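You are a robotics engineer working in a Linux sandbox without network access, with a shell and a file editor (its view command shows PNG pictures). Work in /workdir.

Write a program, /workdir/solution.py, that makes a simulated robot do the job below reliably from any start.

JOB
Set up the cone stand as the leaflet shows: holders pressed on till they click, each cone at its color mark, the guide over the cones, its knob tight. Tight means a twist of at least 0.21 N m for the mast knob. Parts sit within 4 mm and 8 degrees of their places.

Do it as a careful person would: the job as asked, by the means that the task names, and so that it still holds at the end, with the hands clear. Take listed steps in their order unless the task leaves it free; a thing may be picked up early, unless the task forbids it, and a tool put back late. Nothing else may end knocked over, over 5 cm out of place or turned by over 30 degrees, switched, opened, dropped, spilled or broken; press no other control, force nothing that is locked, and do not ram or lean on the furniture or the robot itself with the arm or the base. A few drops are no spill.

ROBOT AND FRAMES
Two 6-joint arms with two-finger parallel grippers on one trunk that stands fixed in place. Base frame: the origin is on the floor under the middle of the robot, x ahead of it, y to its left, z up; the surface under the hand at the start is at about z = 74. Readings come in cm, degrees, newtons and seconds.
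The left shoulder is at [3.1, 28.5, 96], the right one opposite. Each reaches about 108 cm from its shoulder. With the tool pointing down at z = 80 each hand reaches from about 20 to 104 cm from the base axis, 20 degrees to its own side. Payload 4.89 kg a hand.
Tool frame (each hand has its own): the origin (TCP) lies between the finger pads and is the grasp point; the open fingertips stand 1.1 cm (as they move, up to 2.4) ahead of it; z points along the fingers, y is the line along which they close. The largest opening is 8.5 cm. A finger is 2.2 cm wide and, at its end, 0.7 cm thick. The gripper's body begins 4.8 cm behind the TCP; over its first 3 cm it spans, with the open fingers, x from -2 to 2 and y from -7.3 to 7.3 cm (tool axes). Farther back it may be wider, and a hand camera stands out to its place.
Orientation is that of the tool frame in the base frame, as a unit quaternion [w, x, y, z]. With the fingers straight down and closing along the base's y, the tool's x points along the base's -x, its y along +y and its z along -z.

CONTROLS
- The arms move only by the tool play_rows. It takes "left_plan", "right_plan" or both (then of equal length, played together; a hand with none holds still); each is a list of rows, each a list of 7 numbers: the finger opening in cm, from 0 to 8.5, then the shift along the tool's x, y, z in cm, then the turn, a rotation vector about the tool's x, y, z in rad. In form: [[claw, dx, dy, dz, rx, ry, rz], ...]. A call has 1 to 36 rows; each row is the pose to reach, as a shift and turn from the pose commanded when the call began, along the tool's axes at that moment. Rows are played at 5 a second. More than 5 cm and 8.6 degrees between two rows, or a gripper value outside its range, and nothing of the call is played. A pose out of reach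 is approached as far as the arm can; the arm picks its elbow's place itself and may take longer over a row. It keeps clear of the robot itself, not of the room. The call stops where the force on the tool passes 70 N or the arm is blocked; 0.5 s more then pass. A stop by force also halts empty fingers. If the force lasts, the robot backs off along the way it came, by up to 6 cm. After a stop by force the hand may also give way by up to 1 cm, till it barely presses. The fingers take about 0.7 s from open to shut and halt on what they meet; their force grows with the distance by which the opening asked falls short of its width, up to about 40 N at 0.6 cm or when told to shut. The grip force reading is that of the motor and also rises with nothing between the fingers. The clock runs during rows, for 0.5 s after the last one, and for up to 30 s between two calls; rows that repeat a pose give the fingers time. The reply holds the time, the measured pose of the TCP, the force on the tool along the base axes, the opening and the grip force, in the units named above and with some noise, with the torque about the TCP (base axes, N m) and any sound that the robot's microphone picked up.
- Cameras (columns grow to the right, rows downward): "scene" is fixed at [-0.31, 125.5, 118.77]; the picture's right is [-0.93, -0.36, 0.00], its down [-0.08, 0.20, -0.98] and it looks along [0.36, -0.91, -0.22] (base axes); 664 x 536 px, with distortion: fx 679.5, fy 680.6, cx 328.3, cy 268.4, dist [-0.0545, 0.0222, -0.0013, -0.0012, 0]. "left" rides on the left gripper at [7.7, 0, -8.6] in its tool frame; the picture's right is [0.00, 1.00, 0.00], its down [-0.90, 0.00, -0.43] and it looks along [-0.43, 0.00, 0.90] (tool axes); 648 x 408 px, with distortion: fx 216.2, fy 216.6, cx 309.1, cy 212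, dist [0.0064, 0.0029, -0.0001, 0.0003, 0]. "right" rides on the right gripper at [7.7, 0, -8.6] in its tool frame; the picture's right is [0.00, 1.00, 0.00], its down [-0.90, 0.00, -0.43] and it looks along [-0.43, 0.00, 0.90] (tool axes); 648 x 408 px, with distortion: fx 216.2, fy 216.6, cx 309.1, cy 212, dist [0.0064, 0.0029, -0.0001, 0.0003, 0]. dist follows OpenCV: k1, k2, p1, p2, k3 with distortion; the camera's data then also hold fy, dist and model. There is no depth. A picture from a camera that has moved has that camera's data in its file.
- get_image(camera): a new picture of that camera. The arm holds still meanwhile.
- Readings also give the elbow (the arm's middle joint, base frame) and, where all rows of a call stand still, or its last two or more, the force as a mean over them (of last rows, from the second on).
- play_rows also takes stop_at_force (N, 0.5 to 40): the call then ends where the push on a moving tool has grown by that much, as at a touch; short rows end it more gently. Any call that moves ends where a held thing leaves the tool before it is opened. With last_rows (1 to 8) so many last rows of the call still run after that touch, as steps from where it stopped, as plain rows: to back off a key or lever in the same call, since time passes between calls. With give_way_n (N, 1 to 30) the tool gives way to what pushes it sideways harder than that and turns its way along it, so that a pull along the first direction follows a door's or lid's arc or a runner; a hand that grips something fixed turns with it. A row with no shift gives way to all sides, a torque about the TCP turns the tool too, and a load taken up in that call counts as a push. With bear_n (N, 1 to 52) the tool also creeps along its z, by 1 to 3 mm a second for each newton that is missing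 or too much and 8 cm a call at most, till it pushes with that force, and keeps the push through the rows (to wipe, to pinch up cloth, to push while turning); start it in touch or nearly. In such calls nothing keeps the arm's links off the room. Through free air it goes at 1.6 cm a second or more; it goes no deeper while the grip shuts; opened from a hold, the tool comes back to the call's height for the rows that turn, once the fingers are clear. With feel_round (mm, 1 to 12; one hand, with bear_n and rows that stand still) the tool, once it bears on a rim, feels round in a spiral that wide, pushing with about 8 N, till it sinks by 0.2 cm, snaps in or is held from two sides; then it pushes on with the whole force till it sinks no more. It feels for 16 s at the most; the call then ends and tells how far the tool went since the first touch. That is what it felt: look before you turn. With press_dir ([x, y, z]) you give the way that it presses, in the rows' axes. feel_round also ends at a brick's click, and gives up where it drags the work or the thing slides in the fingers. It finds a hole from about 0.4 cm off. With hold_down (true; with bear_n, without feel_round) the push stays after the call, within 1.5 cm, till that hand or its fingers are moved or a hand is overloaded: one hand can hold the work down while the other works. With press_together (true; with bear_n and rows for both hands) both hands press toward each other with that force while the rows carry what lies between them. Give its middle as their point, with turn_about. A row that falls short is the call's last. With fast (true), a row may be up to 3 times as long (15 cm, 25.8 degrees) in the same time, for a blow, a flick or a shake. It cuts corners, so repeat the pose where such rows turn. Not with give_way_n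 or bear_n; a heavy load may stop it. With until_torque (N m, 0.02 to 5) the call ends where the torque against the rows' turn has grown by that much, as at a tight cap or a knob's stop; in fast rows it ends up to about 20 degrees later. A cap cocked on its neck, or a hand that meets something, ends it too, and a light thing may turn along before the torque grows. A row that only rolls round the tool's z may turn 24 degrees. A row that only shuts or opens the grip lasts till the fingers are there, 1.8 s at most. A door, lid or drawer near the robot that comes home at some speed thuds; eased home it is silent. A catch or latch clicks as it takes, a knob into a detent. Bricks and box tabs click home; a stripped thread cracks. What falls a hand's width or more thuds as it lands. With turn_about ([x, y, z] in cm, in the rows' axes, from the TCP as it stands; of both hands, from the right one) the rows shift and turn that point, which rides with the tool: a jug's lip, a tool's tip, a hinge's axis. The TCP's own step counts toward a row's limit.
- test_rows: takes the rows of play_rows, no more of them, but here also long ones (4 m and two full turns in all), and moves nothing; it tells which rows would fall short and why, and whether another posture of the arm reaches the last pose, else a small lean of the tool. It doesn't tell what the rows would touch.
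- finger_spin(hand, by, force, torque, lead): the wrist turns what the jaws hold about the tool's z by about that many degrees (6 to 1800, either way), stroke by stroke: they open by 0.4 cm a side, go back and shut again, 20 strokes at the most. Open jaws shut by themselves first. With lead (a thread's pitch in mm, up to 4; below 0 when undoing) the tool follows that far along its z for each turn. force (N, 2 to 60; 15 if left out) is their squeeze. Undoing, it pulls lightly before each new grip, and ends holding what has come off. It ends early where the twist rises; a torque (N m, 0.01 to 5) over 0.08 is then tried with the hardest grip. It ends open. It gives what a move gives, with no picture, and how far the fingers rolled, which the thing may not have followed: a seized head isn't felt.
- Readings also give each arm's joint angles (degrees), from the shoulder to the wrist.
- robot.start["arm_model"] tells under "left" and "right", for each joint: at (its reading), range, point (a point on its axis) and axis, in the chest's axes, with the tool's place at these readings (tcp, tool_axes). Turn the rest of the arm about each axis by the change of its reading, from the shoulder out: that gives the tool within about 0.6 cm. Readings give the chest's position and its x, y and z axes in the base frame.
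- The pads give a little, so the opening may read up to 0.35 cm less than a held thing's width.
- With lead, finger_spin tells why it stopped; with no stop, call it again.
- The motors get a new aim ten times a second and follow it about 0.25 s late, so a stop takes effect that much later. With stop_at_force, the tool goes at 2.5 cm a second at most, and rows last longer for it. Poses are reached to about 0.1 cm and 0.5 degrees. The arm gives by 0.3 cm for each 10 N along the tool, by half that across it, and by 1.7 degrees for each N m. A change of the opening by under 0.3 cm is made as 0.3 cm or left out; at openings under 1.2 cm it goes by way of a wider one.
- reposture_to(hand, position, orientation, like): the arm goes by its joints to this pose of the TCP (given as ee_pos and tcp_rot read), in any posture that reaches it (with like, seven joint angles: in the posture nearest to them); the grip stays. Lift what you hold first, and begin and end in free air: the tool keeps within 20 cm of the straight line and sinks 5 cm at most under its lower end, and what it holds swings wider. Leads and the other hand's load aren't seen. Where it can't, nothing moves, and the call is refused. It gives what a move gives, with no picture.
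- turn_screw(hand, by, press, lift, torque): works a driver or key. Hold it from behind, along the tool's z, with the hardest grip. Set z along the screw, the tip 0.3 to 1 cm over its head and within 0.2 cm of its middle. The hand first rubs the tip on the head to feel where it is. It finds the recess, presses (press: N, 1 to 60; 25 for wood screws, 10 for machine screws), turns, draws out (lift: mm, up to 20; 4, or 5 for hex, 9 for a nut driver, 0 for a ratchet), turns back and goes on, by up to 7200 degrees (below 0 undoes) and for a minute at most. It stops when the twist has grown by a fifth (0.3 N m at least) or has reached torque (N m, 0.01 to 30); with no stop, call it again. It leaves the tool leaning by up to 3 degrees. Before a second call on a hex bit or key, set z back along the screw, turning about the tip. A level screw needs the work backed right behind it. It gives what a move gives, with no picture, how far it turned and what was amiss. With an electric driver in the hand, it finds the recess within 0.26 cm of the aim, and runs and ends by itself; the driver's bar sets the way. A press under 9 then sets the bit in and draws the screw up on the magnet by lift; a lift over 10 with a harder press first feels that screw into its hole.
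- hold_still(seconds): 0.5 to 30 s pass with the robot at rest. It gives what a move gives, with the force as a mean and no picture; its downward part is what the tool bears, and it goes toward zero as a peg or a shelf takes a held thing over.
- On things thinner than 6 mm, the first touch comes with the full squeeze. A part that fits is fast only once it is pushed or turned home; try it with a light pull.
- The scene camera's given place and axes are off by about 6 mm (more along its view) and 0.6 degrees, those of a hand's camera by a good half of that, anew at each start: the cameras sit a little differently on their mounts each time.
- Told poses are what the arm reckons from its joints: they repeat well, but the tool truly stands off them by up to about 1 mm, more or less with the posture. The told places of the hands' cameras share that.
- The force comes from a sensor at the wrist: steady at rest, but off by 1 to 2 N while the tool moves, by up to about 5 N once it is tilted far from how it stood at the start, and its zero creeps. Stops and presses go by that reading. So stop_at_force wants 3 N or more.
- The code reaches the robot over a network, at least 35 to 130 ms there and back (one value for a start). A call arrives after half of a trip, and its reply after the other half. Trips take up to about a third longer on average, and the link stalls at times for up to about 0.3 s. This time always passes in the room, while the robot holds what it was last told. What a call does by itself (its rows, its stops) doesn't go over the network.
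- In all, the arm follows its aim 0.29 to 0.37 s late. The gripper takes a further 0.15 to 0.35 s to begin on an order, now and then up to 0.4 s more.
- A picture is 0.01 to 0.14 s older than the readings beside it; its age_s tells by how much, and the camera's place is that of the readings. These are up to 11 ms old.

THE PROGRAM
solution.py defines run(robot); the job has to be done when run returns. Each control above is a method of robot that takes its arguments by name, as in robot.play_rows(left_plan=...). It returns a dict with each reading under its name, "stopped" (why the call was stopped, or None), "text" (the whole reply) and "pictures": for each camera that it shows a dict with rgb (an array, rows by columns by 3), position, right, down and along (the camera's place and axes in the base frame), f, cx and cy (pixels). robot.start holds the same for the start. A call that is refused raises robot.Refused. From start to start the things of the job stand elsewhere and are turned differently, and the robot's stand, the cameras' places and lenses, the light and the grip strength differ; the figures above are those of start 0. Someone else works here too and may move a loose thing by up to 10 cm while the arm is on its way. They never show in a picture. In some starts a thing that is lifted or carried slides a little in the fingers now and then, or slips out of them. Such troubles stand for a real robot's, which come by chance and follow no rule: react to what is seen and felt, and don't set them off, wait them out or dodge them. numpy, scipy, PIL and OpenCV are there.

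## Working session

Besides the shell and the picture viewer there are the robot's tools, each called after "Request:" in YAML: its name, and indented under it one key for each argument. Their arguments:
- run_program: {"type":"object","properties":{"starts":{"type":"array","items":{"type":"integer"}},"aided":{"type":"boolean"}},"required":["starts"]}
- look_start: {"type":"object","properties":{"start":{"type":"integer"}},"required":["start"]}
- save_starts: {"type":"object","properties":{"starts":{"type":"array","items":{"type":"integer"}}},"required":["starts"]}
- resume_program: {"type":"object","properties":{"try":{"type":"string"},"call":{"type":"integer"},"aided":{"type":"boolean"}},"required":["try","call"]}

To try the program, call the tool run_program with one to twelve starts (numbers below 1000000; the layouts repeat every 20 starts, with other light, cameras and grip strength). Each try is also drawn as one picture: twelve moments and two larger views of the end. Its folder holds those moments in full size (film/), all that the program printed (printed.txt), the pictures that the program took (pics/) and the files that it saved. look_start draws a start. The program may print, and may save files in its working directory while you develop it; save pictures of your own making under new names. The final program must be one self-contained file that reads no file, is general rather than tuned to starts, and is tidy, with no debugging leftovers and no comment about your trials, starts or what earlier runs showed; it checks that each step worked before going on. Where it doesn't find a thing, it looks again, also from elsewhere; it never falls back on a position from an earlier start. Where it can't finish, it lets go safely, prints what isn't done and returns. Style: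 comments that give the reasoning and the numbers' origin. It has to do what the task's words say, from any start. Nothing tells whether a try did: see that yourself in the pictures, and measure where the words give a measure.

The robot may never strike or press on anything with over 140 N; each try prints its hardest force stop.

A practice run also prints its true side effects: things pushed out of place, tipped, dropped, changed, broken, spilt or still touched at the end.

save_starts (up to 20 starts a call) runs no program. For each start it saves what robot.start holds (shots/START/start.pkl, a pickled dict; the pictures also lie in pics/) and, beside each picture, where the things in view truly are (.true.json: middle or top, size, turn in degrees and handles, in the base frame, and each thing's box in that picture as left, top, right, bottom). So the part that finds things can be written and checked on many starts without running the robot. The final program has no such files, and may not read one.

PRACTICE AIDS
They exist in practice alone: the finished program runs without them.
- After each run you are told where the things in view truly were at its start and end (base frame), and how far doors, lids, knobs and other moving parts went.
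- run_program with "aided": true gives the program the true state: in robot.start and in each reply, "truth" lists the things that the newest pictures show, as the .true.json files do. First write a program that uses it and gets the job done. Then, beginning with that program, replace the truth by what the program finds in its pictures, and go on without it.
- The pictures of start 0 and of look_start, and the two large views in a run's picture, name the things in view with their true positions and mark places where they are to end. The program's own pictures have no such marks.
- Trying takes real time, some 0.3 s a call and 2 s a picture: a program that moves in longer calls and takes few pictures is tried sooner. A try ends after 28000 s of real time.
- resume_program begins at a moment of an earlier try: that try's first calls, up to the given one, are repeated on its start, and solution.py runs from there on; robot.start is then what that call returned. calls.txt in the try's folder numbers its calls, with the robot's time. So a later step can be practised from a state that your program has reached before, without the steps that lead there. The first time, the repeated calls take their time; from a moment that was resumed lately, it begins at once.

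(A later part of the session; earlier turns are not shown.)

```bash
cd /workdir/dev; sed -n 262,530p p6_job.py
```

```text
    def plan(self, part, start, goal, mounting=False):
        """(cost, hand, tool in the part's frame, width) of the best grip that is free at both poses of the part."""
        def least(hold):
            slants = [[slant(pose @ like @ hold[1]) for like in part.kind.turns] for pose in (start, goal)]
            return hold[0] + np.min(slants, 1).sum()

        # A part that is gripped off its axis would swing in the fingers when it is pushed home.
        holds = [hold for hold in part.kind.holds if hold[0] <= 1 or not mounting]
        choice = (np.inf, None, None, None)
        for bound, (extra, tool, width) in sorted(((least(hold), hold) for hold in holds), key=lambda item: item[0]):
            for hand in self.hands if bound < choice[0] else ():
                cost, grip = self.best_turn(hand, part, start, tool, width, picking=True)
                if cost < choice[0]:
                    cost += extra + 0.25 * (hand is not self.nearest_hand(start.p))
                    cost += self.best_turn(hand, part, goal, grip, width, mounting)[0]
                    choice = min(choice, (cost, hand, grip, width), key=lambda item: item[0])
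        return choice

    def better_rest(self, part, seat, cost):
        """(plan, pose) to set a fallen part down on the way to its seat, or None.

        The mast and the rod are only laid elsewhere, if that is well under the cost of taking them there at once.
        The others are stood up; where no grip allows that, they are first laid where one does. As a last resort
        a part is lifted out as it lies, and left to settle in the open.
        """
        scene, kind = self.scene, part.kind
        others = scene.screens(part)
        spots = scene.board @ [(x, y, 0) for x in range(-6, 7, 3) for y in range(-33, 34, 3)]
        roomy = np.minimum(gap(spots + 0.5 * Z, others), 12)
        merit = roomy - flat(spots - part.middle) / 10 - np.abs(spots[:, 0] - 58) / 10
        chosen = []
        for spot in spots[np.argsort(-merit)]:   # roomy, near and in easy reach
            if len(chosen) < 3 and all(flat(spot - other) > 8 for other in chosen):
                chosen.append(spot)
        standing = {MAST: (), ROD: (), GUIDE: (0, 80, -80)}.get(kind, (0,))
        stages = [[kind.resting(0, a) for a in standing]]
        stages += [[kind.resting(tilt, a) for a in range(0, 360, 45)] for tilt in kind.lying]
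        stages += [[kind.lowered(turn(Z, a) @ part.squared.R) for a in range(0, 360, 45)]] if cost == np.inf else []
        for (stage, ways), spot in itertools.product(enumerate(stages), chosen):
            options = []
            for pose in (way.shifted(spot) for way in ways):
                if gap(pose @ kind.shape.hull, others).min() <= 1:
                    continue
                plan = self.plan(part, part.squared, pose.shifted(HOVER))
                if plan[0] < np.inf and stage > len(kind.lying):
                    options.append((-plan[0], plan, pose))
                elif plan[0] < np.inf:
                    goals = [way.shifted(spot + HOVER) for way in stages[stage - 1]] if stage else []
                    onward = [self.plan(part, pose, goal)[0] + 3 for goal in goals]
                    then = min(onward) if goals else self.plan(part, pose, seat, True)[0]
                    options += [(-plan[0] - 2 * then, plan, pose)] if then < cost - 1.5 else []
            if options:
                return best(options)[1:]
        return None

    # ------------------------------------------------------------ picking up and setting down

    def confirm(self, part):
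        """Looks whether a loose part is still in its place, as someone may have moved it; returns the pictures."""
        if part.pose.tilt > 5:
            views = self.look_at(part.middle + 1.1 * (part.pose @ part.kind.shape.hull - part.middle), 3)
        else:
            hand = self.nearest_hand(part.middle)
            views = [self.look_from(hand, part.pose @ (0, 0, part.kind.top + 11) + 7 * hand.outward * Y)]
        if self.scene.track(part, views) < (FAINT if len(views) > 1 else FAIR):
            self.scene.miss(part)
            raise Trouble("it isn't where it was")
        return views

    def pick(self, part, views, hand, tool, width):
        """Grips a loose part with the tool at that pose in its frame, looking again on the way."""
        scene, kind = self.scene, part.kind
        planned = part.squared @ tool
        print("   pick", kind.name, hand.side, "heading", round(heading(planned)), "lean", round(angle(tool.up, -Z)), "tool tilt", round(angle(planned.up, -Z)))  # DEV
        room, things = scene.clearance(hand, [planned, planned.shifted(-2 * planned.up)], width + 2, part)
        hand.opening = width + (2.0 if room > 0.05 and things > 0.3 else 1.2)
        self.travel(hand, planned.shifted(-max(kind.top - kind.tips + 1.5, 4) * planned.up))
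        for final in (False, True):
            views = [hand.look()] + ([] if final else views)
            scene.track(part, views)
            latest = views[:1]
            if scene.shows(part, latest) and agreement(kind.shape, part.pose, latest, scene.screens(part)) < FAINT:
                scene.miss(part)
                raise Trouble("it was gone when the hand got there")
            likes = [like @ tool for like in kind.turns]
            tool = max(likes, key=lambda tool: np.sum((part.squared @ tool).R * planned.R))
            grasp = part.squared @ tool
            if flat(grasp.p - planned.p) > 1.2 or angle(grasp.up, planned.up) > 8:
                raise Trouble("it lies otherwise than it seemed from afar")
            if not final:
                hand.move(grasp.shifted(grasp.up * ((hand.pose.p - grasp.p) @ grasp.up)))
                self.failed.append(grasp)
                hand.feel(grasp.p - hand.pose.p, 8)
                if np.linalg.norm(grasp.p - hand.pose.p) > 0.5:
                    raise Trouble("the fingers met something on their way round it")
        if flat(grasp.p - hand.pose.p) > 0.12:
            hand.move(Pose((*grasp.p[:2], hand.pose.p[2]), grasp.R))
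        hand.jaws(0)
        if abs(hand.width - width) > 0.45:   # the pads give by up to 0.35
            if hand.width < 0.5:
                scene.miss(part)
            raise Trouble(f"the fingers shut to {hand.width} cm, not to {width}")
        self.failed.pop()
        hand.gripped, part.home = hand.width, part.pose
        hand.look()  # DEV
        # The pads centre the part and turn it square to themselves.
        pad, square_on = tool @ (0, 0, fingertip(width) - 1.1), hand.pose.inv() @ part.squared
        R = swing(square_on.R @ tool.R[:, 1], Y) @ square_on.R
        part.put(hand.pose @ Pose((square_on @ pad) * (1, 0, 1) - R @ pad, R), hand)

    def check_grip(self, hand, part, view):
        """Measures the held part anew. It can slide along the pads and swing between them.

        One picture tells distance poorly, so a slide is believed only where it agrees clearly better.
        """
        if not hand.holds():
            raise Trouble("it has left the fingers")
        shape, pad = part.kind.shape.off_foot, part.local.inv() @ (0, 0, fingertip(hand.width) - 1.1)
        fast = Belief(part.pose, (0.02, 0.02, 0.02, 0.4, 0.1, 1), hand.pose.R, pad)
        loose = Belief(part.pose, (0.2, 0.02, 0.5, 0.4, 4, 1), hand.pose.R, pad)
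        poses = [fit(shape, fast, [view], reaches=(3, 2, 1.5)),
                 fit(shape, loose, [view], reaches=(16, 12, 10, 8, *REACHES))]
        poses += [fit(shape, loose, [view], start=part.pose.shifted(-slide * Z)) for slide in (0.5, 1, 1.5)]
        fits = [(agreement(shape, pose, [view]) - 0.1 * (pose is not poses[0]), pose) for pose in poses]
        seen = hand.pose.inv() @ best(fits)[1]  # DEV
        print("   grip", part.kind.name, np.round([item[0] for item in fits], 2), "pad", seen @ pad - part.local @ pad, "foot", seen.p - part.local.p, "rot", np.degrees(rotvec(seen.R @ part.local.R.T)), "w", hand.width, view.no)  # DEV
        score, pose = best(fits)
        if score < FAINT:
            raise Trouble("it has swung in the fingers")
        part.put(pose, hand)

    def let_go(self, hand, part):
        hand.jaws(hand.width + 1.2)
        hand.move(hand.pose.shifted(-max(part.kind.top - part.kind.tips + 2, 4) * hand.pose.up), 2)

    def set_down(self, hand, part, pose):
        """Lowers the held part to that pose by feel, and lets it go."""
        _, grip = self.best_turn(hand, part, pose.shifted(2 * HOVER), part.local.inv(), hand.width)
        self.travel(hand, (pose @ (grip or part.local.inv())).shifted(3.5 * Z))
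        self.check_grip(hand, part, hand.look())
        now, then = ((at @ part.kind.shape.hull)[:, 2].min() for at in (part.pose, pose))
        hand.feel(-Z * (now - then + 2), 4)
        part.put(part.pose)
        self.let_go(hand, part)

    def drag(self, part):
        """Draws a part that no finger fits beside towards the open, with the shut fingertips pressed on its top."""
        scene, shape, pose = self.scene, part.kind.shape, part.pose
        points, others = pose @ shape.hull, scene.screens(part) + scene.room[2:]
        starts = pose @ np.unique([at.p for at, _ in part.kind.spare], axis=0) + 20 * Z
        tops = starts - np.outer(shape.entry(pose.inv() @ starts, np.tile(-20 * Z @ pose.R, (len(starts), 1))), 20 * Z)
        options = []
        for shift in (3.5 * turn(Z, a) @ X for a in range(0, 360, 30)):
            gaps = [gap(points + t * shift, others + scene.room[:1]).min() for t in np.linspace(0, 1, 6)]
            if min(gaps) < gaps[0] - 0.3 or shift[0] < -0.1 and points[:, 0].min() < scene.board.p[0] - 10:
                continue   # it would run into something, or near the table's edge
            roomy = np.minimum(gap(points + shift, others), 4).mean()
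            for top, yaw, lean in itertools.product(tops, range(-90, 91, 45), range(-40, 41, 20)):
                R = tool_axes(yaw, lean)   # the tips' lowest edge is set on it; a little behind, as what rolls lags
                tool = Pose(top - shift / 8 - R @ (-1.1 * np.sign(np.round(R[2, 0], 3)), 0, fingertip(0)), R)
                merit = roomy - slant(tool) - abs(yaw) / 300 - flat(top - points.mean(0)) / 5
                options += [(merit - flat(top - hand.shoulder) / 100, hand, tool, shift) for hand in self.hands]
        for _, hand, tool, shift in sorted(options, key=lambda option: -option[0]):
            tools = [tool.shifted(step) for step in (0 * Z, shift / 2, shift, 3 * Z, shift + 3 * Z)]
            free = hand.reaches(*tools, stretch=0.988) and min(scene.clearance(hand, tools, 0, part)) > 0.4
            if free and all(self.way_out(hand, tool, 0) for tool in tools[3:]):
                break
        else:
            raise Trouble("there is no room to grip it or to draw it out")
        print("   drag", hand.side, tool.p, shift, "heading", round(heading(tool)), "tilt", round(180 - tool.tilt))  # DEV
        hand.jaws(0)
        self.travel(hand, tools[3])
        force = max(hand.force[2] + 7, 1)   # tilted, the wrist reads some N in free air
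        hand.feel(-3.6 * Z, 4)
        hand.press(force, [hand.pose] * 6 + line(hand.pose, hand.pose.shifted(shift), 0.25))
        print("   dragged", hand.pose.p - tool.p, hand.force, hand.stopped)  # DEV
        hand.move(hand.pose.shifted(3 * Z), 1.5)
        hand.jaws(8.5 if scene.clearance(hand, [hand.pose], 8.5)[1] > 1 else 1.5)
        part.put(pose.shifted(0.75 * shift))

    def fetch(self, part, seat):
        """Grips a loose part so that it can be taken to its seat; returns the hand.

        A fallen part is first stood up, or laid down another way round, where that gives a better grip.
        """
        for _ in range(6):
            views = self.confirm(part)
            cost, *plan = self.plan(part, part.squared, seat, True)
            awkward = cost > 9 or part.pose.tilt > 40 and part.kind not in (MAST, ROD)
            detour = awkward and self.better_rest(part, seat, cost)
            print("   plan", round(cost, 2), detour and (detour[1].p, round(detour[1].tilt)))  # DEV
            if detour:
                (_, hand, *grip), pose = detour
                self.pick(part, views, hand, *grip)
                self.set_down(hand, part, pose)
            elif cost == np.inf:
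                self.drag(part)
            else:
                self.pick(part, views, *plan)
                return plan[0]
        raise Trouble("there is no free grip on it")

    def free_hands(self):
        """After trouble: puts back what is still held, and draws the fingers out of what is not."""
        for hand in self.hands:
            part = self.held(hand)
            if part and hand.holds():
                try:
                    self.failed.append(part.home @ part.local.inv())
                    hand.move(hand.pose.shifted(4 * Z), 2)
                    self.set_down(hand, part, part.home)
                except Trouble:
                    if self.held(hand) and hand.holds():
                        hand.feel(-40 * Z, 3)   # no way back: down onto whatever is below
            if self.held(hand):
                part.lose()
                hand.wait(2)   # what fell may still be rolling
            shut = hand.opening == 0
            hand.jaws(max(hand.opening, min(hand.width + 1.3, 8.5)))
            if shut or self.scene.clearance(hand, [hand.pose], hand.opening)[1] < 1.5:
                hand.play(line(hand.pose, hand.pose.shifted(-5 * hand.pose.up), 2))   # as far as the arm reaches


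# ---------------------------------------------------------------- putting the stand together

# Offsets to try in turn when a part misses its mouth: the fits forgive about 1 mm.
PECKS = [np.zeros(3)] + [turn(Z, a) @ X * 0.13 * ring for ring in (1, 2, 3) for a in range(0, 360, 60 // ring)]
ATTEMPTS = 10   # for each part


class Job(Workplace):
    def seat_pose(self, part, target, seat):
        """Where the part is to go: in line with the mouth of its target, which may lean in its play."""
        mouth = target.pose @ (seat + Z * part.kind.mouth)
        up = unit(mouth - self.scene.one(BASE).pose @ (SOCKET_X, 0, PLATE_TOP)) if part.kind is KNOB else Z
        return Pose(mouth - up * part.kind.mouth, swing(Z, up) @ turn(Z, target.pose.yaw))

    def measure(self, part, views):
        """Measures a part of the stand anew, after all that it rests on; returns the agreement, None if hidden."""
        scene, shape = self.scene, part.kind.shape
        if part.carrier:
            self.measure(part.carrier, views)
            play = 0.05 if part.kind is HOLDER else 1.5
            belief = Belief(part.carrier.pose @ part.seat, (0.1, 0.1, 0.03, play, play, 3))
        else:
            belief = Belief(part.pose, (0.5, 0.5, 0.02, 0.05, 0.05, 2))
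        screens = [(other.kind.shape, other.pose) for other in scene.known() if other is not part]
        if not scene.shows(part, views):
            return None
        starts = [part.pose]
        if part.kind is GUIDE:   # its long bar swings further in its play than a fit reaches
            ways = [Pose(R=belief.pose.R @ turn(Z, a)) for a in range(-10, 11, 2)]
            starts.append(next(search(shape, ways, belief.pose.p, (1, 1), views, screens)))
        poses = [fit(shape, belief, views, screens, (9, *REACHES), start) for start in starts]
        score, pose = best((agreement(shape, pose, views, screens), pose) for pose in poses)
        print("   measure", part.kind.name, round(score, 2), "moved", pose.p - part.pose.p, "top", pose @ (0, 0, part.kind.top), "yaw", round(pose.yaw, 1), "tilt", round(pose.tilt, 1), views[-1].no)  # DEV
        if score < FAINT or pose.tilt > 6:
            return 0
        if part.kind is not HOLDER:   # the base tells a holder's place better than the holder does
            part.put(pose, part.carrier)
        return score

    def in_place(self, hand, part):
        """Whether the part is seen on its seat: from where the hand is, else from the sides."""
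        above = part.pose @ (0, 0, part.kind.top + 9)
        for shifts in ((), ((0, 6, 0), (0, -6, 0)), ((5, 0, 4), (-5, 0, 4))):
            views = [self.look_from(hand, above + shift) for shift in shifts] or [hand.look()]
            if (self.measure(part, views) or 0) > (FAIR if shifts else GOOD):
                if part.kind is MAST and not self.scene.check_ends(part, views):
```

```bash
cd /workdir/dev; cat p5_scene.py
```

```text
# ---------------------------------------------------------------- what is where

@dataclass(eq=False)
class Kind:
    name: str
    shape: Shape
    top: float             # its height
    period: int = 0        # the turn after which it looks and fits the same; 0 for round parts
    rest: float = 0.0      # how far over the board it is laid out
    blocks: Shape = None   # the wooden blocks that it is laid out in or on
    lying: tuple = (90,)   # its tilts when it lies on its side and, if it takes two grips to right it, on its back
    spines: tuple = ()     # long straight edges, by their ends
    # Where only a hole tells top from foot: its height, its least darkness, and a radius in it and one outside it.
    # The logarithm of the brightness falls by 0.7 to 2 in the mast's hole, by under 0.45 on its shut end;
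    # for the knob these are over 0.4 and under 0.1.
    bore: tuple = ()
    tips: float = 0.0      # how far over its foot the fingertips go
    width: float = 0.0     # its width between the fingers there
    spare: tuple = ()      # (pose, width) of other places to grip it, once it has fallen
    clear: float = 0.0     # how far over its seat it is free of what it goes on
    mouth: float = 0.0     # how far over its seat it stops if it misses
    push: float = 0.0      # N that bring it home

    @cached_property
    def turns(self):
        return [Pose(R=turn(Z, a)) for a in range(0, 360, self.period or 15)]

    @cached_property
    def holds(self):
        """(cost, tool in the part's frame, width) for each way in which the open hand fits round it."""
        # The pads meet the part's axis 1.1 behind their tips, whose lowest corner stays at self.tips.
        places = [(0, Pose(Z * (self.tips + 1.1 * np.abs(tool_axes(0, lean)[2]).sum())), self.width, lean)
                  for lean in range(-100, 101, 10)]
        for at, width in self.spare:   # a round part that is gripped by its faces is the same from every side
            step = 15 if at.tilt < 45 else 30 if self.period else 360
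            places += [(1 + flat(at.p) / 5, at, width, lean) for lean in range(-180, 180, step)]
        holds = []
        for cost, at, width, lean in places:
            balls = hand_balls(width + 2)
            for yaw in (0, 180) if self.period == 360 or at.tilt > 45 else (0,):   # else a like turn does that
                tool = at @ Pose(R=tool_axes(yaw, lean)) @ Pose(Z * (1.1 - fingertip(width)))
                if not cost or (self.shape.gap(tool @ balls[:, :3]) > balls[:, 3]).all():
                    holds.append((cost, tool, width))
        return holds

    def lowered(self, R, height=0.0):
        """The pose with these axes in which its middle is over the origin and its lowest point that high."""
        return Pose(-R[:, 2] * (1, 1, 0) * self.top / 2 + Z * (height - (self.shape.hull @ R[2]).min()), R)

    def resting(self, tilt, bearing, height=0.0):
        """The same with its top tilted towards the bearing."""
        return self.lowered(turn(Z, bearing) @ turn(Y, tilt), height)


UPRIGHT_BLOCK = block_shape(0, 2.4, square(3.4))
GUIDE_BLOCKS = block_shape(-GUIDE_REST, 0, rectangle(-1.6, 1.6, -2, 2),
                           rectangle(-7.6, -5.2, 7.1, 8.1), rectangle(-7.6, -5.2, -8.1, -7.1))
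BASE = Kind("base", base_shape(), PIN_TOP, period=360)
# A holder slides down its pin with up to 14 N and clicks at about 25 N; the other fits are loose.
HOLDER = Kind("holder", holder_shape(), HOLDER_TOP, lying=(105,),
              tips=1.3, width=3.2, spare=[(Pose(0.4 * Z), 4.8), (Pose(2.25 * Z, turn(X, 90)), HOLDER_TOP)],
              clear=6.0, mouth=6.0, push=28)
CONE = Kind("cone", cone_shape(), CONE_TOP, lying=(95,),
            tips=7.7, width=4.25, spare=[(Pose(5.5 * Z), 4.95)],
            clear=5.6, mouth=5.5, push=8)
MAST = Kind("mast", mast_shape(), MAST_TOP, period=90, blocks=UPRIGHT_BLOCK,
            spines=[[(0.89, 0.89, z) for z in (0, MAST_TOP)]], bore=(MAST_TOP, 0.5, 0.25, 0.75),
            tips=10.7, width=1.8, spare=[(Pose(z * Z), 1.8) for z in (2, 4.5, 7, 9.5)],
            clear=3.0, mouth=3.0, push=20)
ROD = Kind("rod", rod_shape(), ROD_TOP, period=90, blocks=UPRIGHT_BLOCK, lying=(86.5,),
           spines=[[(0.59, 0.59, z) for z in (0, ROD_SHOULDER)]],
           tips=12.45, width=1.2, spare=[(Pose(z * Z), 1.2) for z in (2, 4.5, 7, 9.5)],
           clear=3.0, mouth=3.0, push=20)
GUIDE = Kind("guide", guide_shape(), HUB_TOP, period=360, rest=GUIDE_REST, blocks=GUIDE_BLOCKS, lying=(-90, -170),
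             spines=[[(x - SOCKET_X, y, z) for y in (-12.8, 12.8)] for x in (-0.8, 0.8) for z in (0, BAR_TOP)],
             tips=0.3, width=2.8,
             spare=[(Pose(1.1 * Z), 2.8)] + [(Pose((-SOCKET_X, y, 0.6), R), width) for y in (-11, -7, -3, 3, 7, 11)
                                             for R, width in ((turn(Z, 90), 1.6), (turn(X, 90), BAR_TOP))],
             clear=3.4, mouth=2.1, push=8)
KNOB = Kind("knob", knob_shape(), KNOB_TOP, bore=(0, 0.25, 0.08, 0.65),
            tips=0.35, width=2.95, spare=[(Pose(0.8 * Z), 2.95), (Pose(0.9 * Z, turn(X, 90)), KNOB_TOP)],
            clear=1.2, mouth=1.2)
KIT = {BASE: 1, GUIDE: 1, CONE: 4, MAST: 1, ROD: 1, HOLDER: 4, KNOB: 1}   # large before small: they hide things
BOARD, LEAFLET = board_shape(), leaflet_shape()
WAITING_HAND = block_shape(-32, 2, rectangle(-7, 12, -8, 8))
# Agreement: a right fit reaches 0.6 to 0.9, less on the pale table; the mat's grid alone gives up to 0.3.
SURE, GOOD, FAIR, FAINT = 0.7, 0.6, 0.45, 0.33
ROUGHLY = (1, 1, 0.5, 10, 10, 10)   # cm and degrees by which a guess at a fallen part may be off
TILTS = [turn(Z, a) @ turn(Y, tilt) for tilt in range(0, 181, 30) for a in (range(0, 360, 45) if tilt % 180 else [0])]


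class Part:
    """A part of the kit. It rides with its carrier: the hand that holds it, or the part that it is set on."""

    def __init__(self, kind):
        self.kind, self.carrier, self.local = kind, None, Pose()
        self.lost = True     # it has to be looked for
        self.colour = None
        self.trust = 0.0     # the evidence so far that its top is where its pose says
        self.home = None     # where it was last picked up
        self.seat = None     # while it is, or may be, on the stand: its place on its carrier, without the play

    @property
    def pose(self):
        return self.carrier.pose @ self.local if self.carrier else self.local

    @property
    def middle(self):
        return self.pose @ (0, 0, self.kind.top / 2)

    @property
    def mounted(self):
        return isinstance(self.carrier, Part)

    @property
    def squared(self):
        """The pose to grip it by: a fallen square bar that lies on an edge is rolled onto a face by the pads."""
        pose = self.pose
        roll = wrap(np.degrees(np.arctan2(pose.R[2, 1], pose.R[2, 0])), 90)
        return pose @ Pose(R=turn(Z, roll)) if self.kind.period == 90 and 45 < pose.tilt < 135 else pose

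    def put(self, pose, carrier=None):
        self.carrier, self.local, self.lost = carrier, carrier.pose.inv() @ pose if carrier else pose, False

    def lose(self):
        self.put(self.pose)
        self.lost = True

    def stack(self):
        """Itself and the parts that it rests on."""
        return [self] + (self.carrier.stack() if self.mounted else [])


def find_board(views):
    """The board's pose from its green mat, or None: first by the green area, then by the mat's edges.

    The parts and the hands cover much of the mat, so a fifth of its area and of its edges has to do.
    """
    grid = np.array([[(x, y, 74 + BOARD_THICK) for y in range(-85, 86)] for x in range(15, 110)])   # the table is at 74
    votes = np.zeros(grid.shape[:2], np.float32)
    for view in views:
        green, light = (view.rgb[..., 1] + 3) / (view.rgb[..., 0] + 3), view.rgb.sum(2)
        green /= np.median(green[light >= np.percentile(light, 80)])   # the pale table tells the colour cast
        seen = view.shows(grid.reshape(-1, 3)).reshape(votes.shape)
        votes += seen * np.where(view.sample(view.project(grid), green) > 1.25, 1, -0.5)
    share = cv2.blur(votes, tuple(int(2 * half) - 1 for half in BOARD_HALF[::-1]), borderType=cv2.BORDER_CONSTANT)
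    middle = grid[np.unravel_index(share.argmax(), share.shape)]
    ways = [Pose(R=turn(Z, a)) for a in np.arange(-12, 12.1, 1.5)]
    pose = fit(BOARD, Belief(next(search(BOARD, ways, middle, (2, 2), views)), (1, 1, 0.05, 0.05, 0.05, 1)), views)
    return pose if share.max() > 0.2 and agreement(BOARD, pose, views) > 0.2 else None


def resting_ways(kind, doubt):
    """Poses in which a part may rest: as laid out (doubt 0), or in ever rarer ways (1 and 2)."""
    if kind.period == 360:   # flat things: askew, or slid off their blocks
        return [[kind.resting(0, a, kind.rest) for a in (-3, 0, 3)],
                [kind.resting(0, a, z) for a in range(-45, 46, 3) for z in {0, kind.rest}], []][doubt]
    if kind.period:          # off their feet, these are found by their long edges
        return [Pose(R=turn(Z, a)) for a in range(0, kind.period, 30)]
    step = 9 if kind.top > 10 else 15   # so that its ends are never more than half a cm off
    side = kind.lying[0]
    tilts = [[0], [side, 180], [*np.arange(side - step, 4, -step), *np.arange(side + step, 176, step)]][doubt]
    return [kind.resting(tilt, a) for tilt in tilts for a in (range(0, 360, step) if tilt % 180 else [0])]


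def colour_at(points, views, screens, unseen=None):
    """The colour at the points less its grey, which glare adds to. The duller half, print and shade, is left out."""
    seen = np.vstack([view.sample(view.project(points)[None])[0][view.shows(points, screens)] for view in views])
    seen -= seen.mean(1, keepdims=True)
    return np.median(seen[np.argsort(np.sum(seen ** 2, 1))[len(seen) // 2:]], 0) if len(seen) else unseen


def best(scored):
    return max(scored, key=lambda item: item[0], default=(0, None))


def gap(points, things):
    """How far each point lies outside all the (shape, pose) things."""
    return np.min([shape.gap(pose.inv() @ points) for shape, pose in things] + [np.full(len(points), 99)], 0)


class Scene:
    """The board, the parts and what must not be touched."""

    def __init__(self, board):
        self.board = board
        self.parts = [Part(kind) for kind, count in KIT.items() for _ in range(count)]
        self.blocks = {}   # (shape, pose) by kind
        self.mirages = []  # (kind, place) where a closer look didn't bear out what had been seen
        # The table ends 2 to 4 cm in front of the board, and a wall stands 70 to 74 to the right of its middle.
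        table = block_shape(-5, -BOARD_THICK, rectangle(-21, 70, -69, 100))
        wall = block_shape(-5, 90, rectangle(-80, 70, -80, -69))
        basket = block_shape(0, 13, rectangle(18, 60, 26, 80))   # the corner of the table with the basket of cloth
        # Till the leaflet is found, all the room in which it may lean back behind the board counts as taken.
        leaflet = block_shape(0, 30, rectangle(0, 30, -32, 32)), board @ Pose((17, 0, -BOARD_THICK), turn(Y, 27))
        self.room = [(shape, board) for shape in (BOARD, table, wall, basket)] + [leaflet]

    def berth(self, outward):
        """Where the hand of that side waits: by the board's near corner, with its forearm clear of the wall."""
        return Pose((42, max(45 * outward, self.board.p[1] - 46), 108), DOWN)

    def all(self, kind):
        return [part for part in self.parts if part.kind is kind]

    def one(self, kind):
        return self.all(kind)[0]

    def loose(self, kind):
        return [part for part in self.all(kind) if not part.carrier]

    def known(self, but=None):
        """The parts whose places are known, but for one and what rides on it."""
        return [part for part in self.parts if not any(under.lost or under is but for under in part.stack())]

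    def screens(self, but=None):
        """(shape, pose) of all on the board that may hide or hinder something."""
        return [(part.kind.shape, part.pose) for part in self.known(but)] + list(self.blocks.values())

    def ceiling(self, always=False):
        """A TCP height that clears the loose parts wherever they are, and the stand if it is lost (or always)."""
        on_stand = [part for part in self.parts if part.seat and (always or part not in self.known())]
        tops = [part.pose.p[2] + part.kind.top for part in on_stand]
        return max(tops + [self.board.p[2] + ROD_TOP]) + 4.5

    def clearance(self, hand, tools, opening, part=None, grip=None):
        """The least gaps to the room and to all but part, of the hand at these poses, with part at grip if given."""
        balls = hand_balls(opening)
        if grip:
            balls = np.vstack([balls, np.pad(grip @ part.kind.shape.hull, ((0, 0), (0, 1)))])
        points = np.vstack([np.vstack([tool @ balls[:, :3], hand.forearm(tool)]) for tool in tools])
        radii = np.tile(np.append(balls[:, 3], FOREARM_RADII), len(tools))
        room = self.room + [(WAITING_HAND, self.berth(-hand.outward))]
        return tuple((gap(points, things) - radii).min() for things in (room, self.screens(part)))

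    def solids(self, kind, but=None):
        """All that a part of that kind can rest on; the mast and the rod go into their blocks."""
        own = self.blocks.get(kind) if kind in (MAST, ROD) else None
        return [thing for thing in self.room + self.screens(but) if thing is not own]

    def ground(self, points, kind, but=None):
        """The height of what lies under the points, looking down from below the mounted guide."""
        starts = np.c_[points[:, :2], np.full(len(points), self.board.p[2] + 20)]
        rays = np.tile(-30 * Z, (len(points), 1))
        shares = [shape.entry(pose.inv() @ starts, rays @ pose.R) for shape, pose in self.solids(kind, but)]
        return starts[:, 2] - 30 * np.min(shares, 0) + 0.015

    def settler(self, kind, middle, half, propped):
        """A function that lowers a part onto what lies round the middle; for use with search."""
        cell, corner = 0.25, middle[:2] - half - 12
        cells = np.moveaxis(np.mgrid[:2 * (half[0] + 12) / cell, :2 * (half[1] + 12) / cell], 0, -1)
        heights = self.ground(corner + cell * cells.reshape(-1, 2), kind).reshape(cells.shape[:2])
        heights = minimum_filter(heights, 3)   # so that a part which lies against another isn't lifted onto it

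        def index(xy):
            return np.round(xy[..., :2] / cell).astype(int) @ (heights.shape[1], 1)

        def settle(way, places):
            centre, axis = way @ (0, 0, kind.top / 2), np.cross(Z, way.up)
            under, z = index(places - (*corner, 0))[..., None], []
            for rock in (0, -8, 8) if propped else (0,):
                points = (way @ kind.shape.hull - centre) @ turn(axis, rock).T + centre
                points = points[points[:, 2] < centre[2] + 1]
                z.append((heights.take(under + index(points), mode="clip") - points[:, 2]).max(-1))
            return np.where(z[0] <= np.min(z, 0), z[0], np.nan)   # it is propped only where rocking won't lower it
        return settle

    def could_rest(self, kind, pose, but=None, slack=0.5):
        """Whether a part would touch something there, and share room with nothing."""
        others = self.solids(kind, but)
        touches = gap(pose @ kind.shape.hull, others).min() < 0.6 + kind.rest
        points = pose @ np.vstack([kind.shape.hull, np.outer((0.25, 0.5, 0.75), Z * kind.top)])
        hollow = HOLDER.shape if kind is CONE else None   # a cone may have dropped over a holder
        return touches and gap(points, [thing for thing in others if thing[0] is not hollow]).min() > -slack

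    def find_leaflet(self, views):
        """Knowing its true place frees the strip of table behind the board, where a fallen part may lie."""
        ways = [Pose((0, 0, -BOARD_THICK), turn(Z, a) @ turn(Y, 27)) for a in range(-16, 17, 2)]
        guesses = search(LEAFLET, ways, self.board @ (24, 0, 0), (5, 14), views)
        guesses = (pose for pose in guesses if (self.board.inv() @ pose.p)[0] > BOARD_HALF[0] + 2)   # not the rim
        poses = [fit(LEAFLET, Belief(pose, (1, 1, 0.05, 0.05, 1, 2)), views) for pose in itertools.islice(guesses, 3)]
        score, pose = best([(agreement(LEAFLET, pose, views), pose) for pose in poses])
        print("   leaflet", round(score, 2), pose and (self.board.inv() @ pose.p, round(pose.yaw)))  # DEV
        if score > GOOD:
            self.room[-1] = LEAFLET, pose

    def with_riders(self, part):
        """The part's kind, with all that rides on it joined to the shape."""
        stack = [other for other in self.parts if part in other.stack()]
        if len(stack) == 1:
            return part.kind
        shape = Shape()
        for other in stack:
            shape.join(other.kind.shape, part.pose.inv() @ other.pose)
        return replace(part.kind, shape=shape)

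    def shows(self, part, views):
        """Whether the pictures would show enough of the part, if it is where it was."""
        screens = [(other.kind.shape, other.pose) for other in self.known() if other is not part]
        return sum(view.shows(view.edges(part.kind.shape, part.pose)[:, :3], screens).sum() for view in views) >= ENOUGH

    def refine(self, kind, guess, views, but=None):
        """(agreement, pose) of a loose part. One view tells only its place on the board; several tell a tilt too."""
        play = 0.5 if kind in (MAST, ROD) else 0.05   # these two stand loosely in their blocks
        screens, guesses, fits = self.screens(but), [guess], []
        if len(views) > 1:
            pose = fit(kind.shape, Belief(guess, ROUGHLY, pivot=Z * kind.top / 2), views, screens)
            fits.append((agreement(kind.shape, pose, views, screens) - 0.06, pose))   # level, unless clearly not
            heights = self.ground(pose @ kind.shape.hull[kind.shape.hull[:, 2] < 0.01], kind, but)
            height = heights[np.abs(heights - pose.p[2]).argmin()]
            may_stand = pose.tilt < 40 and abs(height - pose.p[2]) < 2
            guesses = [Pose((*pose.p[:2], height), turn(Z, pose.yaw))] if may_stand else []
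        for guess in guesses:
            pose = fit(kind.shape, Belief(guess, (1, 1, 0.02, play, play, 4)), views, screens)
            fits.append((agreement(kind.shape, pose, views, screens), pose))
        return best(fits)

    def verify(self, kind, guesses, views, count, but=None):
        """(agreement, pose) of those of the first few guesses that look like a part of that kind and could rest so."""
        slack = 1.8 if kind is GUIDE else 0.5   # a guess at its roll may be 15 degrees off, and its hub stands out by 7
        guesses = (pose for pose in guesses if self.could_rest(kind, pose, but, slack))
        found = []
        for score, pose in (self.refine(kind, guess, views, but) for guess in itertools.islice(guesses, count)):
            if score <= FAINT or not self.could_rest(kind, pose, but):
                continue
            # A rim seen edge-on fits any straight edge in the room, but a real round part has edges all round.
            if kind.period or weakest_agreement(kind.shape, pose, views, self.screens(but)) > 0.3:
                missed = sum(kind is seen and flat(pose.p - place) < 1.5 for seen, place in self.mirages)
                found.append((score - 0.2 * missed, pose))
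        return found

    def guesses(self, kind, doubt, middle, half, views):
        """Poses within half of the middle in which a part may have come to rest, likeliest first."""
        def unexplained(points):
            near = (np.abs(points - middle)[:, :2] < np.add(half, 8)).all(1) & (points[:, 2] < self.ceiling())
            return near & (gap(points, self.room + self.screens()) > 0.35)

        if kind.spines and doubt and len(views) > 1:
            edges = itertools.islice(straight_edges(views, unexplained), *((0, 12) if doubt == 1 else (12, 40)))
            return search_along(kind.shape, kind.spines, edges, views, self.screens())
        ways = [Pose(R=self.board.R) @ way for way in resting_ways(kind, doubt)]
        if not ways:
            return ()
        settle = self.settler(kind, middle, half, doubt == 2) if kind.period < 360 else None
        return search(kind.shape, ways, np.append(middle[:2], self.board.p[2]), half, views, self.screens(), settle)

    def take_stock(self, kinds, regions, doubts=3, enough=SURE):
        """Looks for the lost parts of these kinds; a region is (middle, half, views). Tells whether all were found.

        A fit is accepted at once if it is sure, or agrees enough in the usual way of resting; else only
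        after the rarer ways have given no better one. The base has faint edges, and nothing looks like it.
        """
        found = {kind: [] for kind in kinds}
        for doubt, kind in itertools.product(range(doubts + 1), kinds):
            lost = [part for part in self.all(kind) if part.lost]
            for region in regions if lost and doubt < doubts else ():
                whole, views = self.with_riders(lost[0]), region[2]
                poses = self.verify(whole, self.guesses(whole, doubt, *region), views, 2 * len(lost) + 3 + 4 * doubt)
                found[kind] += [(score, pose, views) for score, pose in poses]
            for score, pose, views in sorted(found[kind], key=lambda item: -item[0]):
                least = FAIR if doubt == doubts else 0.5 if kind is BASE else SURE if doubt else enough
                if lost and score > least and self.could_rest(kind, pose):
                    print("   stock", kind.name, doubt, round(score, 2), pose.p, round(pose.yaw), round(pose.tilt), np.round([item[0] for item in found[kind]], 2), views[-1].no)  # DEV
                    self.place(lost.pop(), pose, views)
        return not any(part.lost for part in self.parts if part.kind in kinds)

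    def place(self, part, pose, views):
        part.put(pose)
        part.seat = None
        part.trust = 0.15 if pose.tilt < 5 and not part.home else 0.01   # the parts are laid out the right way up
        self.check_ends(part, views)
        if part.kind is CONE:
            flank = [turn(Z, a) @ (3.05 - 0.095 * z, 0, z) for a in range(0, 360, 20) for z in (4, 6, 8)]
            part.colour = colour_at(pose @ flank, views, self.screens(), part.colour)
        elif part.kind.blocks and part.kind not in self.blocks:
            self.blocks[part.kind] = part.kind.blocks, pose

    def track(self, part, views):
        """Measures a loose part at or near its last place; returns the agreement."""
        kind = self.with_riders(part)
        score, pose = self.refine(kind, part.pose, views, part)
        if score < GOOD:
            guesses = search(kind.shape, [Pose(R=part.pose.R)], part.pose.p, (1.5, 1.5), views, self.screens(part))
            nearby = self.verify(kind, guesses, views, 2, part)
            score, pose = best([(score, pose)] + [(other - 0.05, at) for other, at in nearby])
        if kind is KNOB and len(views) > 1:   # its outline is nearly a ball's, so a fit can settle at a wrong tilt
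            middle = pose @ (0, 0, kind.top / 2)
            other, at = best(self.refine(kind, Pose(middle - R[:, 2] * kind.top / 2, R), views, part) for R in TILTS)
            print("   retilt", round(score, 2), round(pose.tilt), round(other, 2), round(at.tilt))  # DEV
            if other > score + 0.04 and 15 < angle(at.up, pose.up) < 165:
                score, pose, part.trust = other, at, 0.01
        print("   track", part.kind.name, round(score, 2), pose.p, round(pose.yaw, 1), round(pose.tilt, 1), views[-1].no)  # DEV
        if score > FAINT:
            part.put(pose)
            if not self.check_ends(part, views):
                part.put(self.refine(kind, part.pose, views, part)[1])
        return score

    def check_ends(self, part, views):
        """Turns the part's pose over once the pictures speak for that; tells whether it was the right way up."""
        kind, screens = part.kind, self.screens(part)
        other = part.pose @ Pose(Z * kind.top, turn(Y, 180))
        if kind is GUIDE:   # its bar looks the same on its back, and with the hub on the other side
            bar = Pose((-SOCKET_X, 0, BAR_TOP / 2))
            guesses = [part.pose] + [part.pose @ bar @ Pose(R=turn(axis, 180)) @ bar.inv() for axis in (X, Y, Z)]
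            poses = [fit(kind.shape, Belief(pose, ROUGHLY), views, screens, (12, 9, *REACHES)) for pose in guesses]
            scores = [agreement(kind.shape, pose, views, screens) for pose in poses]
            part.trust += scores[0] - max(scores[1:])
            other = poses[1 + np.argmax(scores[1:])]
            print("   twins", np.round(scores, 2))  # DEV
            print("   ends guide", round(part.trust, 2), views[-1].no)  # DEV
        for view, z in itertools.product(views, (0, kind.top)) if kind.bore else ():
            height, least, *radii = kind.bore
            points = part.pose @ [turn(Z, a) @ (radius, 0, z) for radius in radii for a in range(0, 360, 90)]
            normal, ray = part.pose.up * (1 if z else -1), view.camera.p - points.mean(0)
            if unit(ray) @ normal > 0.35 and view.shows(points + 0.1 * normal, screens).all():
                within, outside = np.log(view.sample(view.project(points)[None])[0].mean(1) + 5).reshape(2, -1)
                hole = np.clip(np.median(outside - within) - least, -0.25, 0.25)   # in logarithms of the brightness
                part.trust += (hole if z == height else -hole) * (20 * ray @ normal / (ray @ ray)) ** 2
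                print("   ends", z == height, round(np.median(outside - within), 2), round(part.trust, 2), view.no)  # DEV
        right = part.trust > -0.01
        if not right:
            part.put(other)
            part.trust = -part.trust
        return right

    def miss(self, part):
        """Notes that a loose part isn't where it seemed to be."""
        self.mirages.append((part.kind, part.pose.p))
        part.lose()
```

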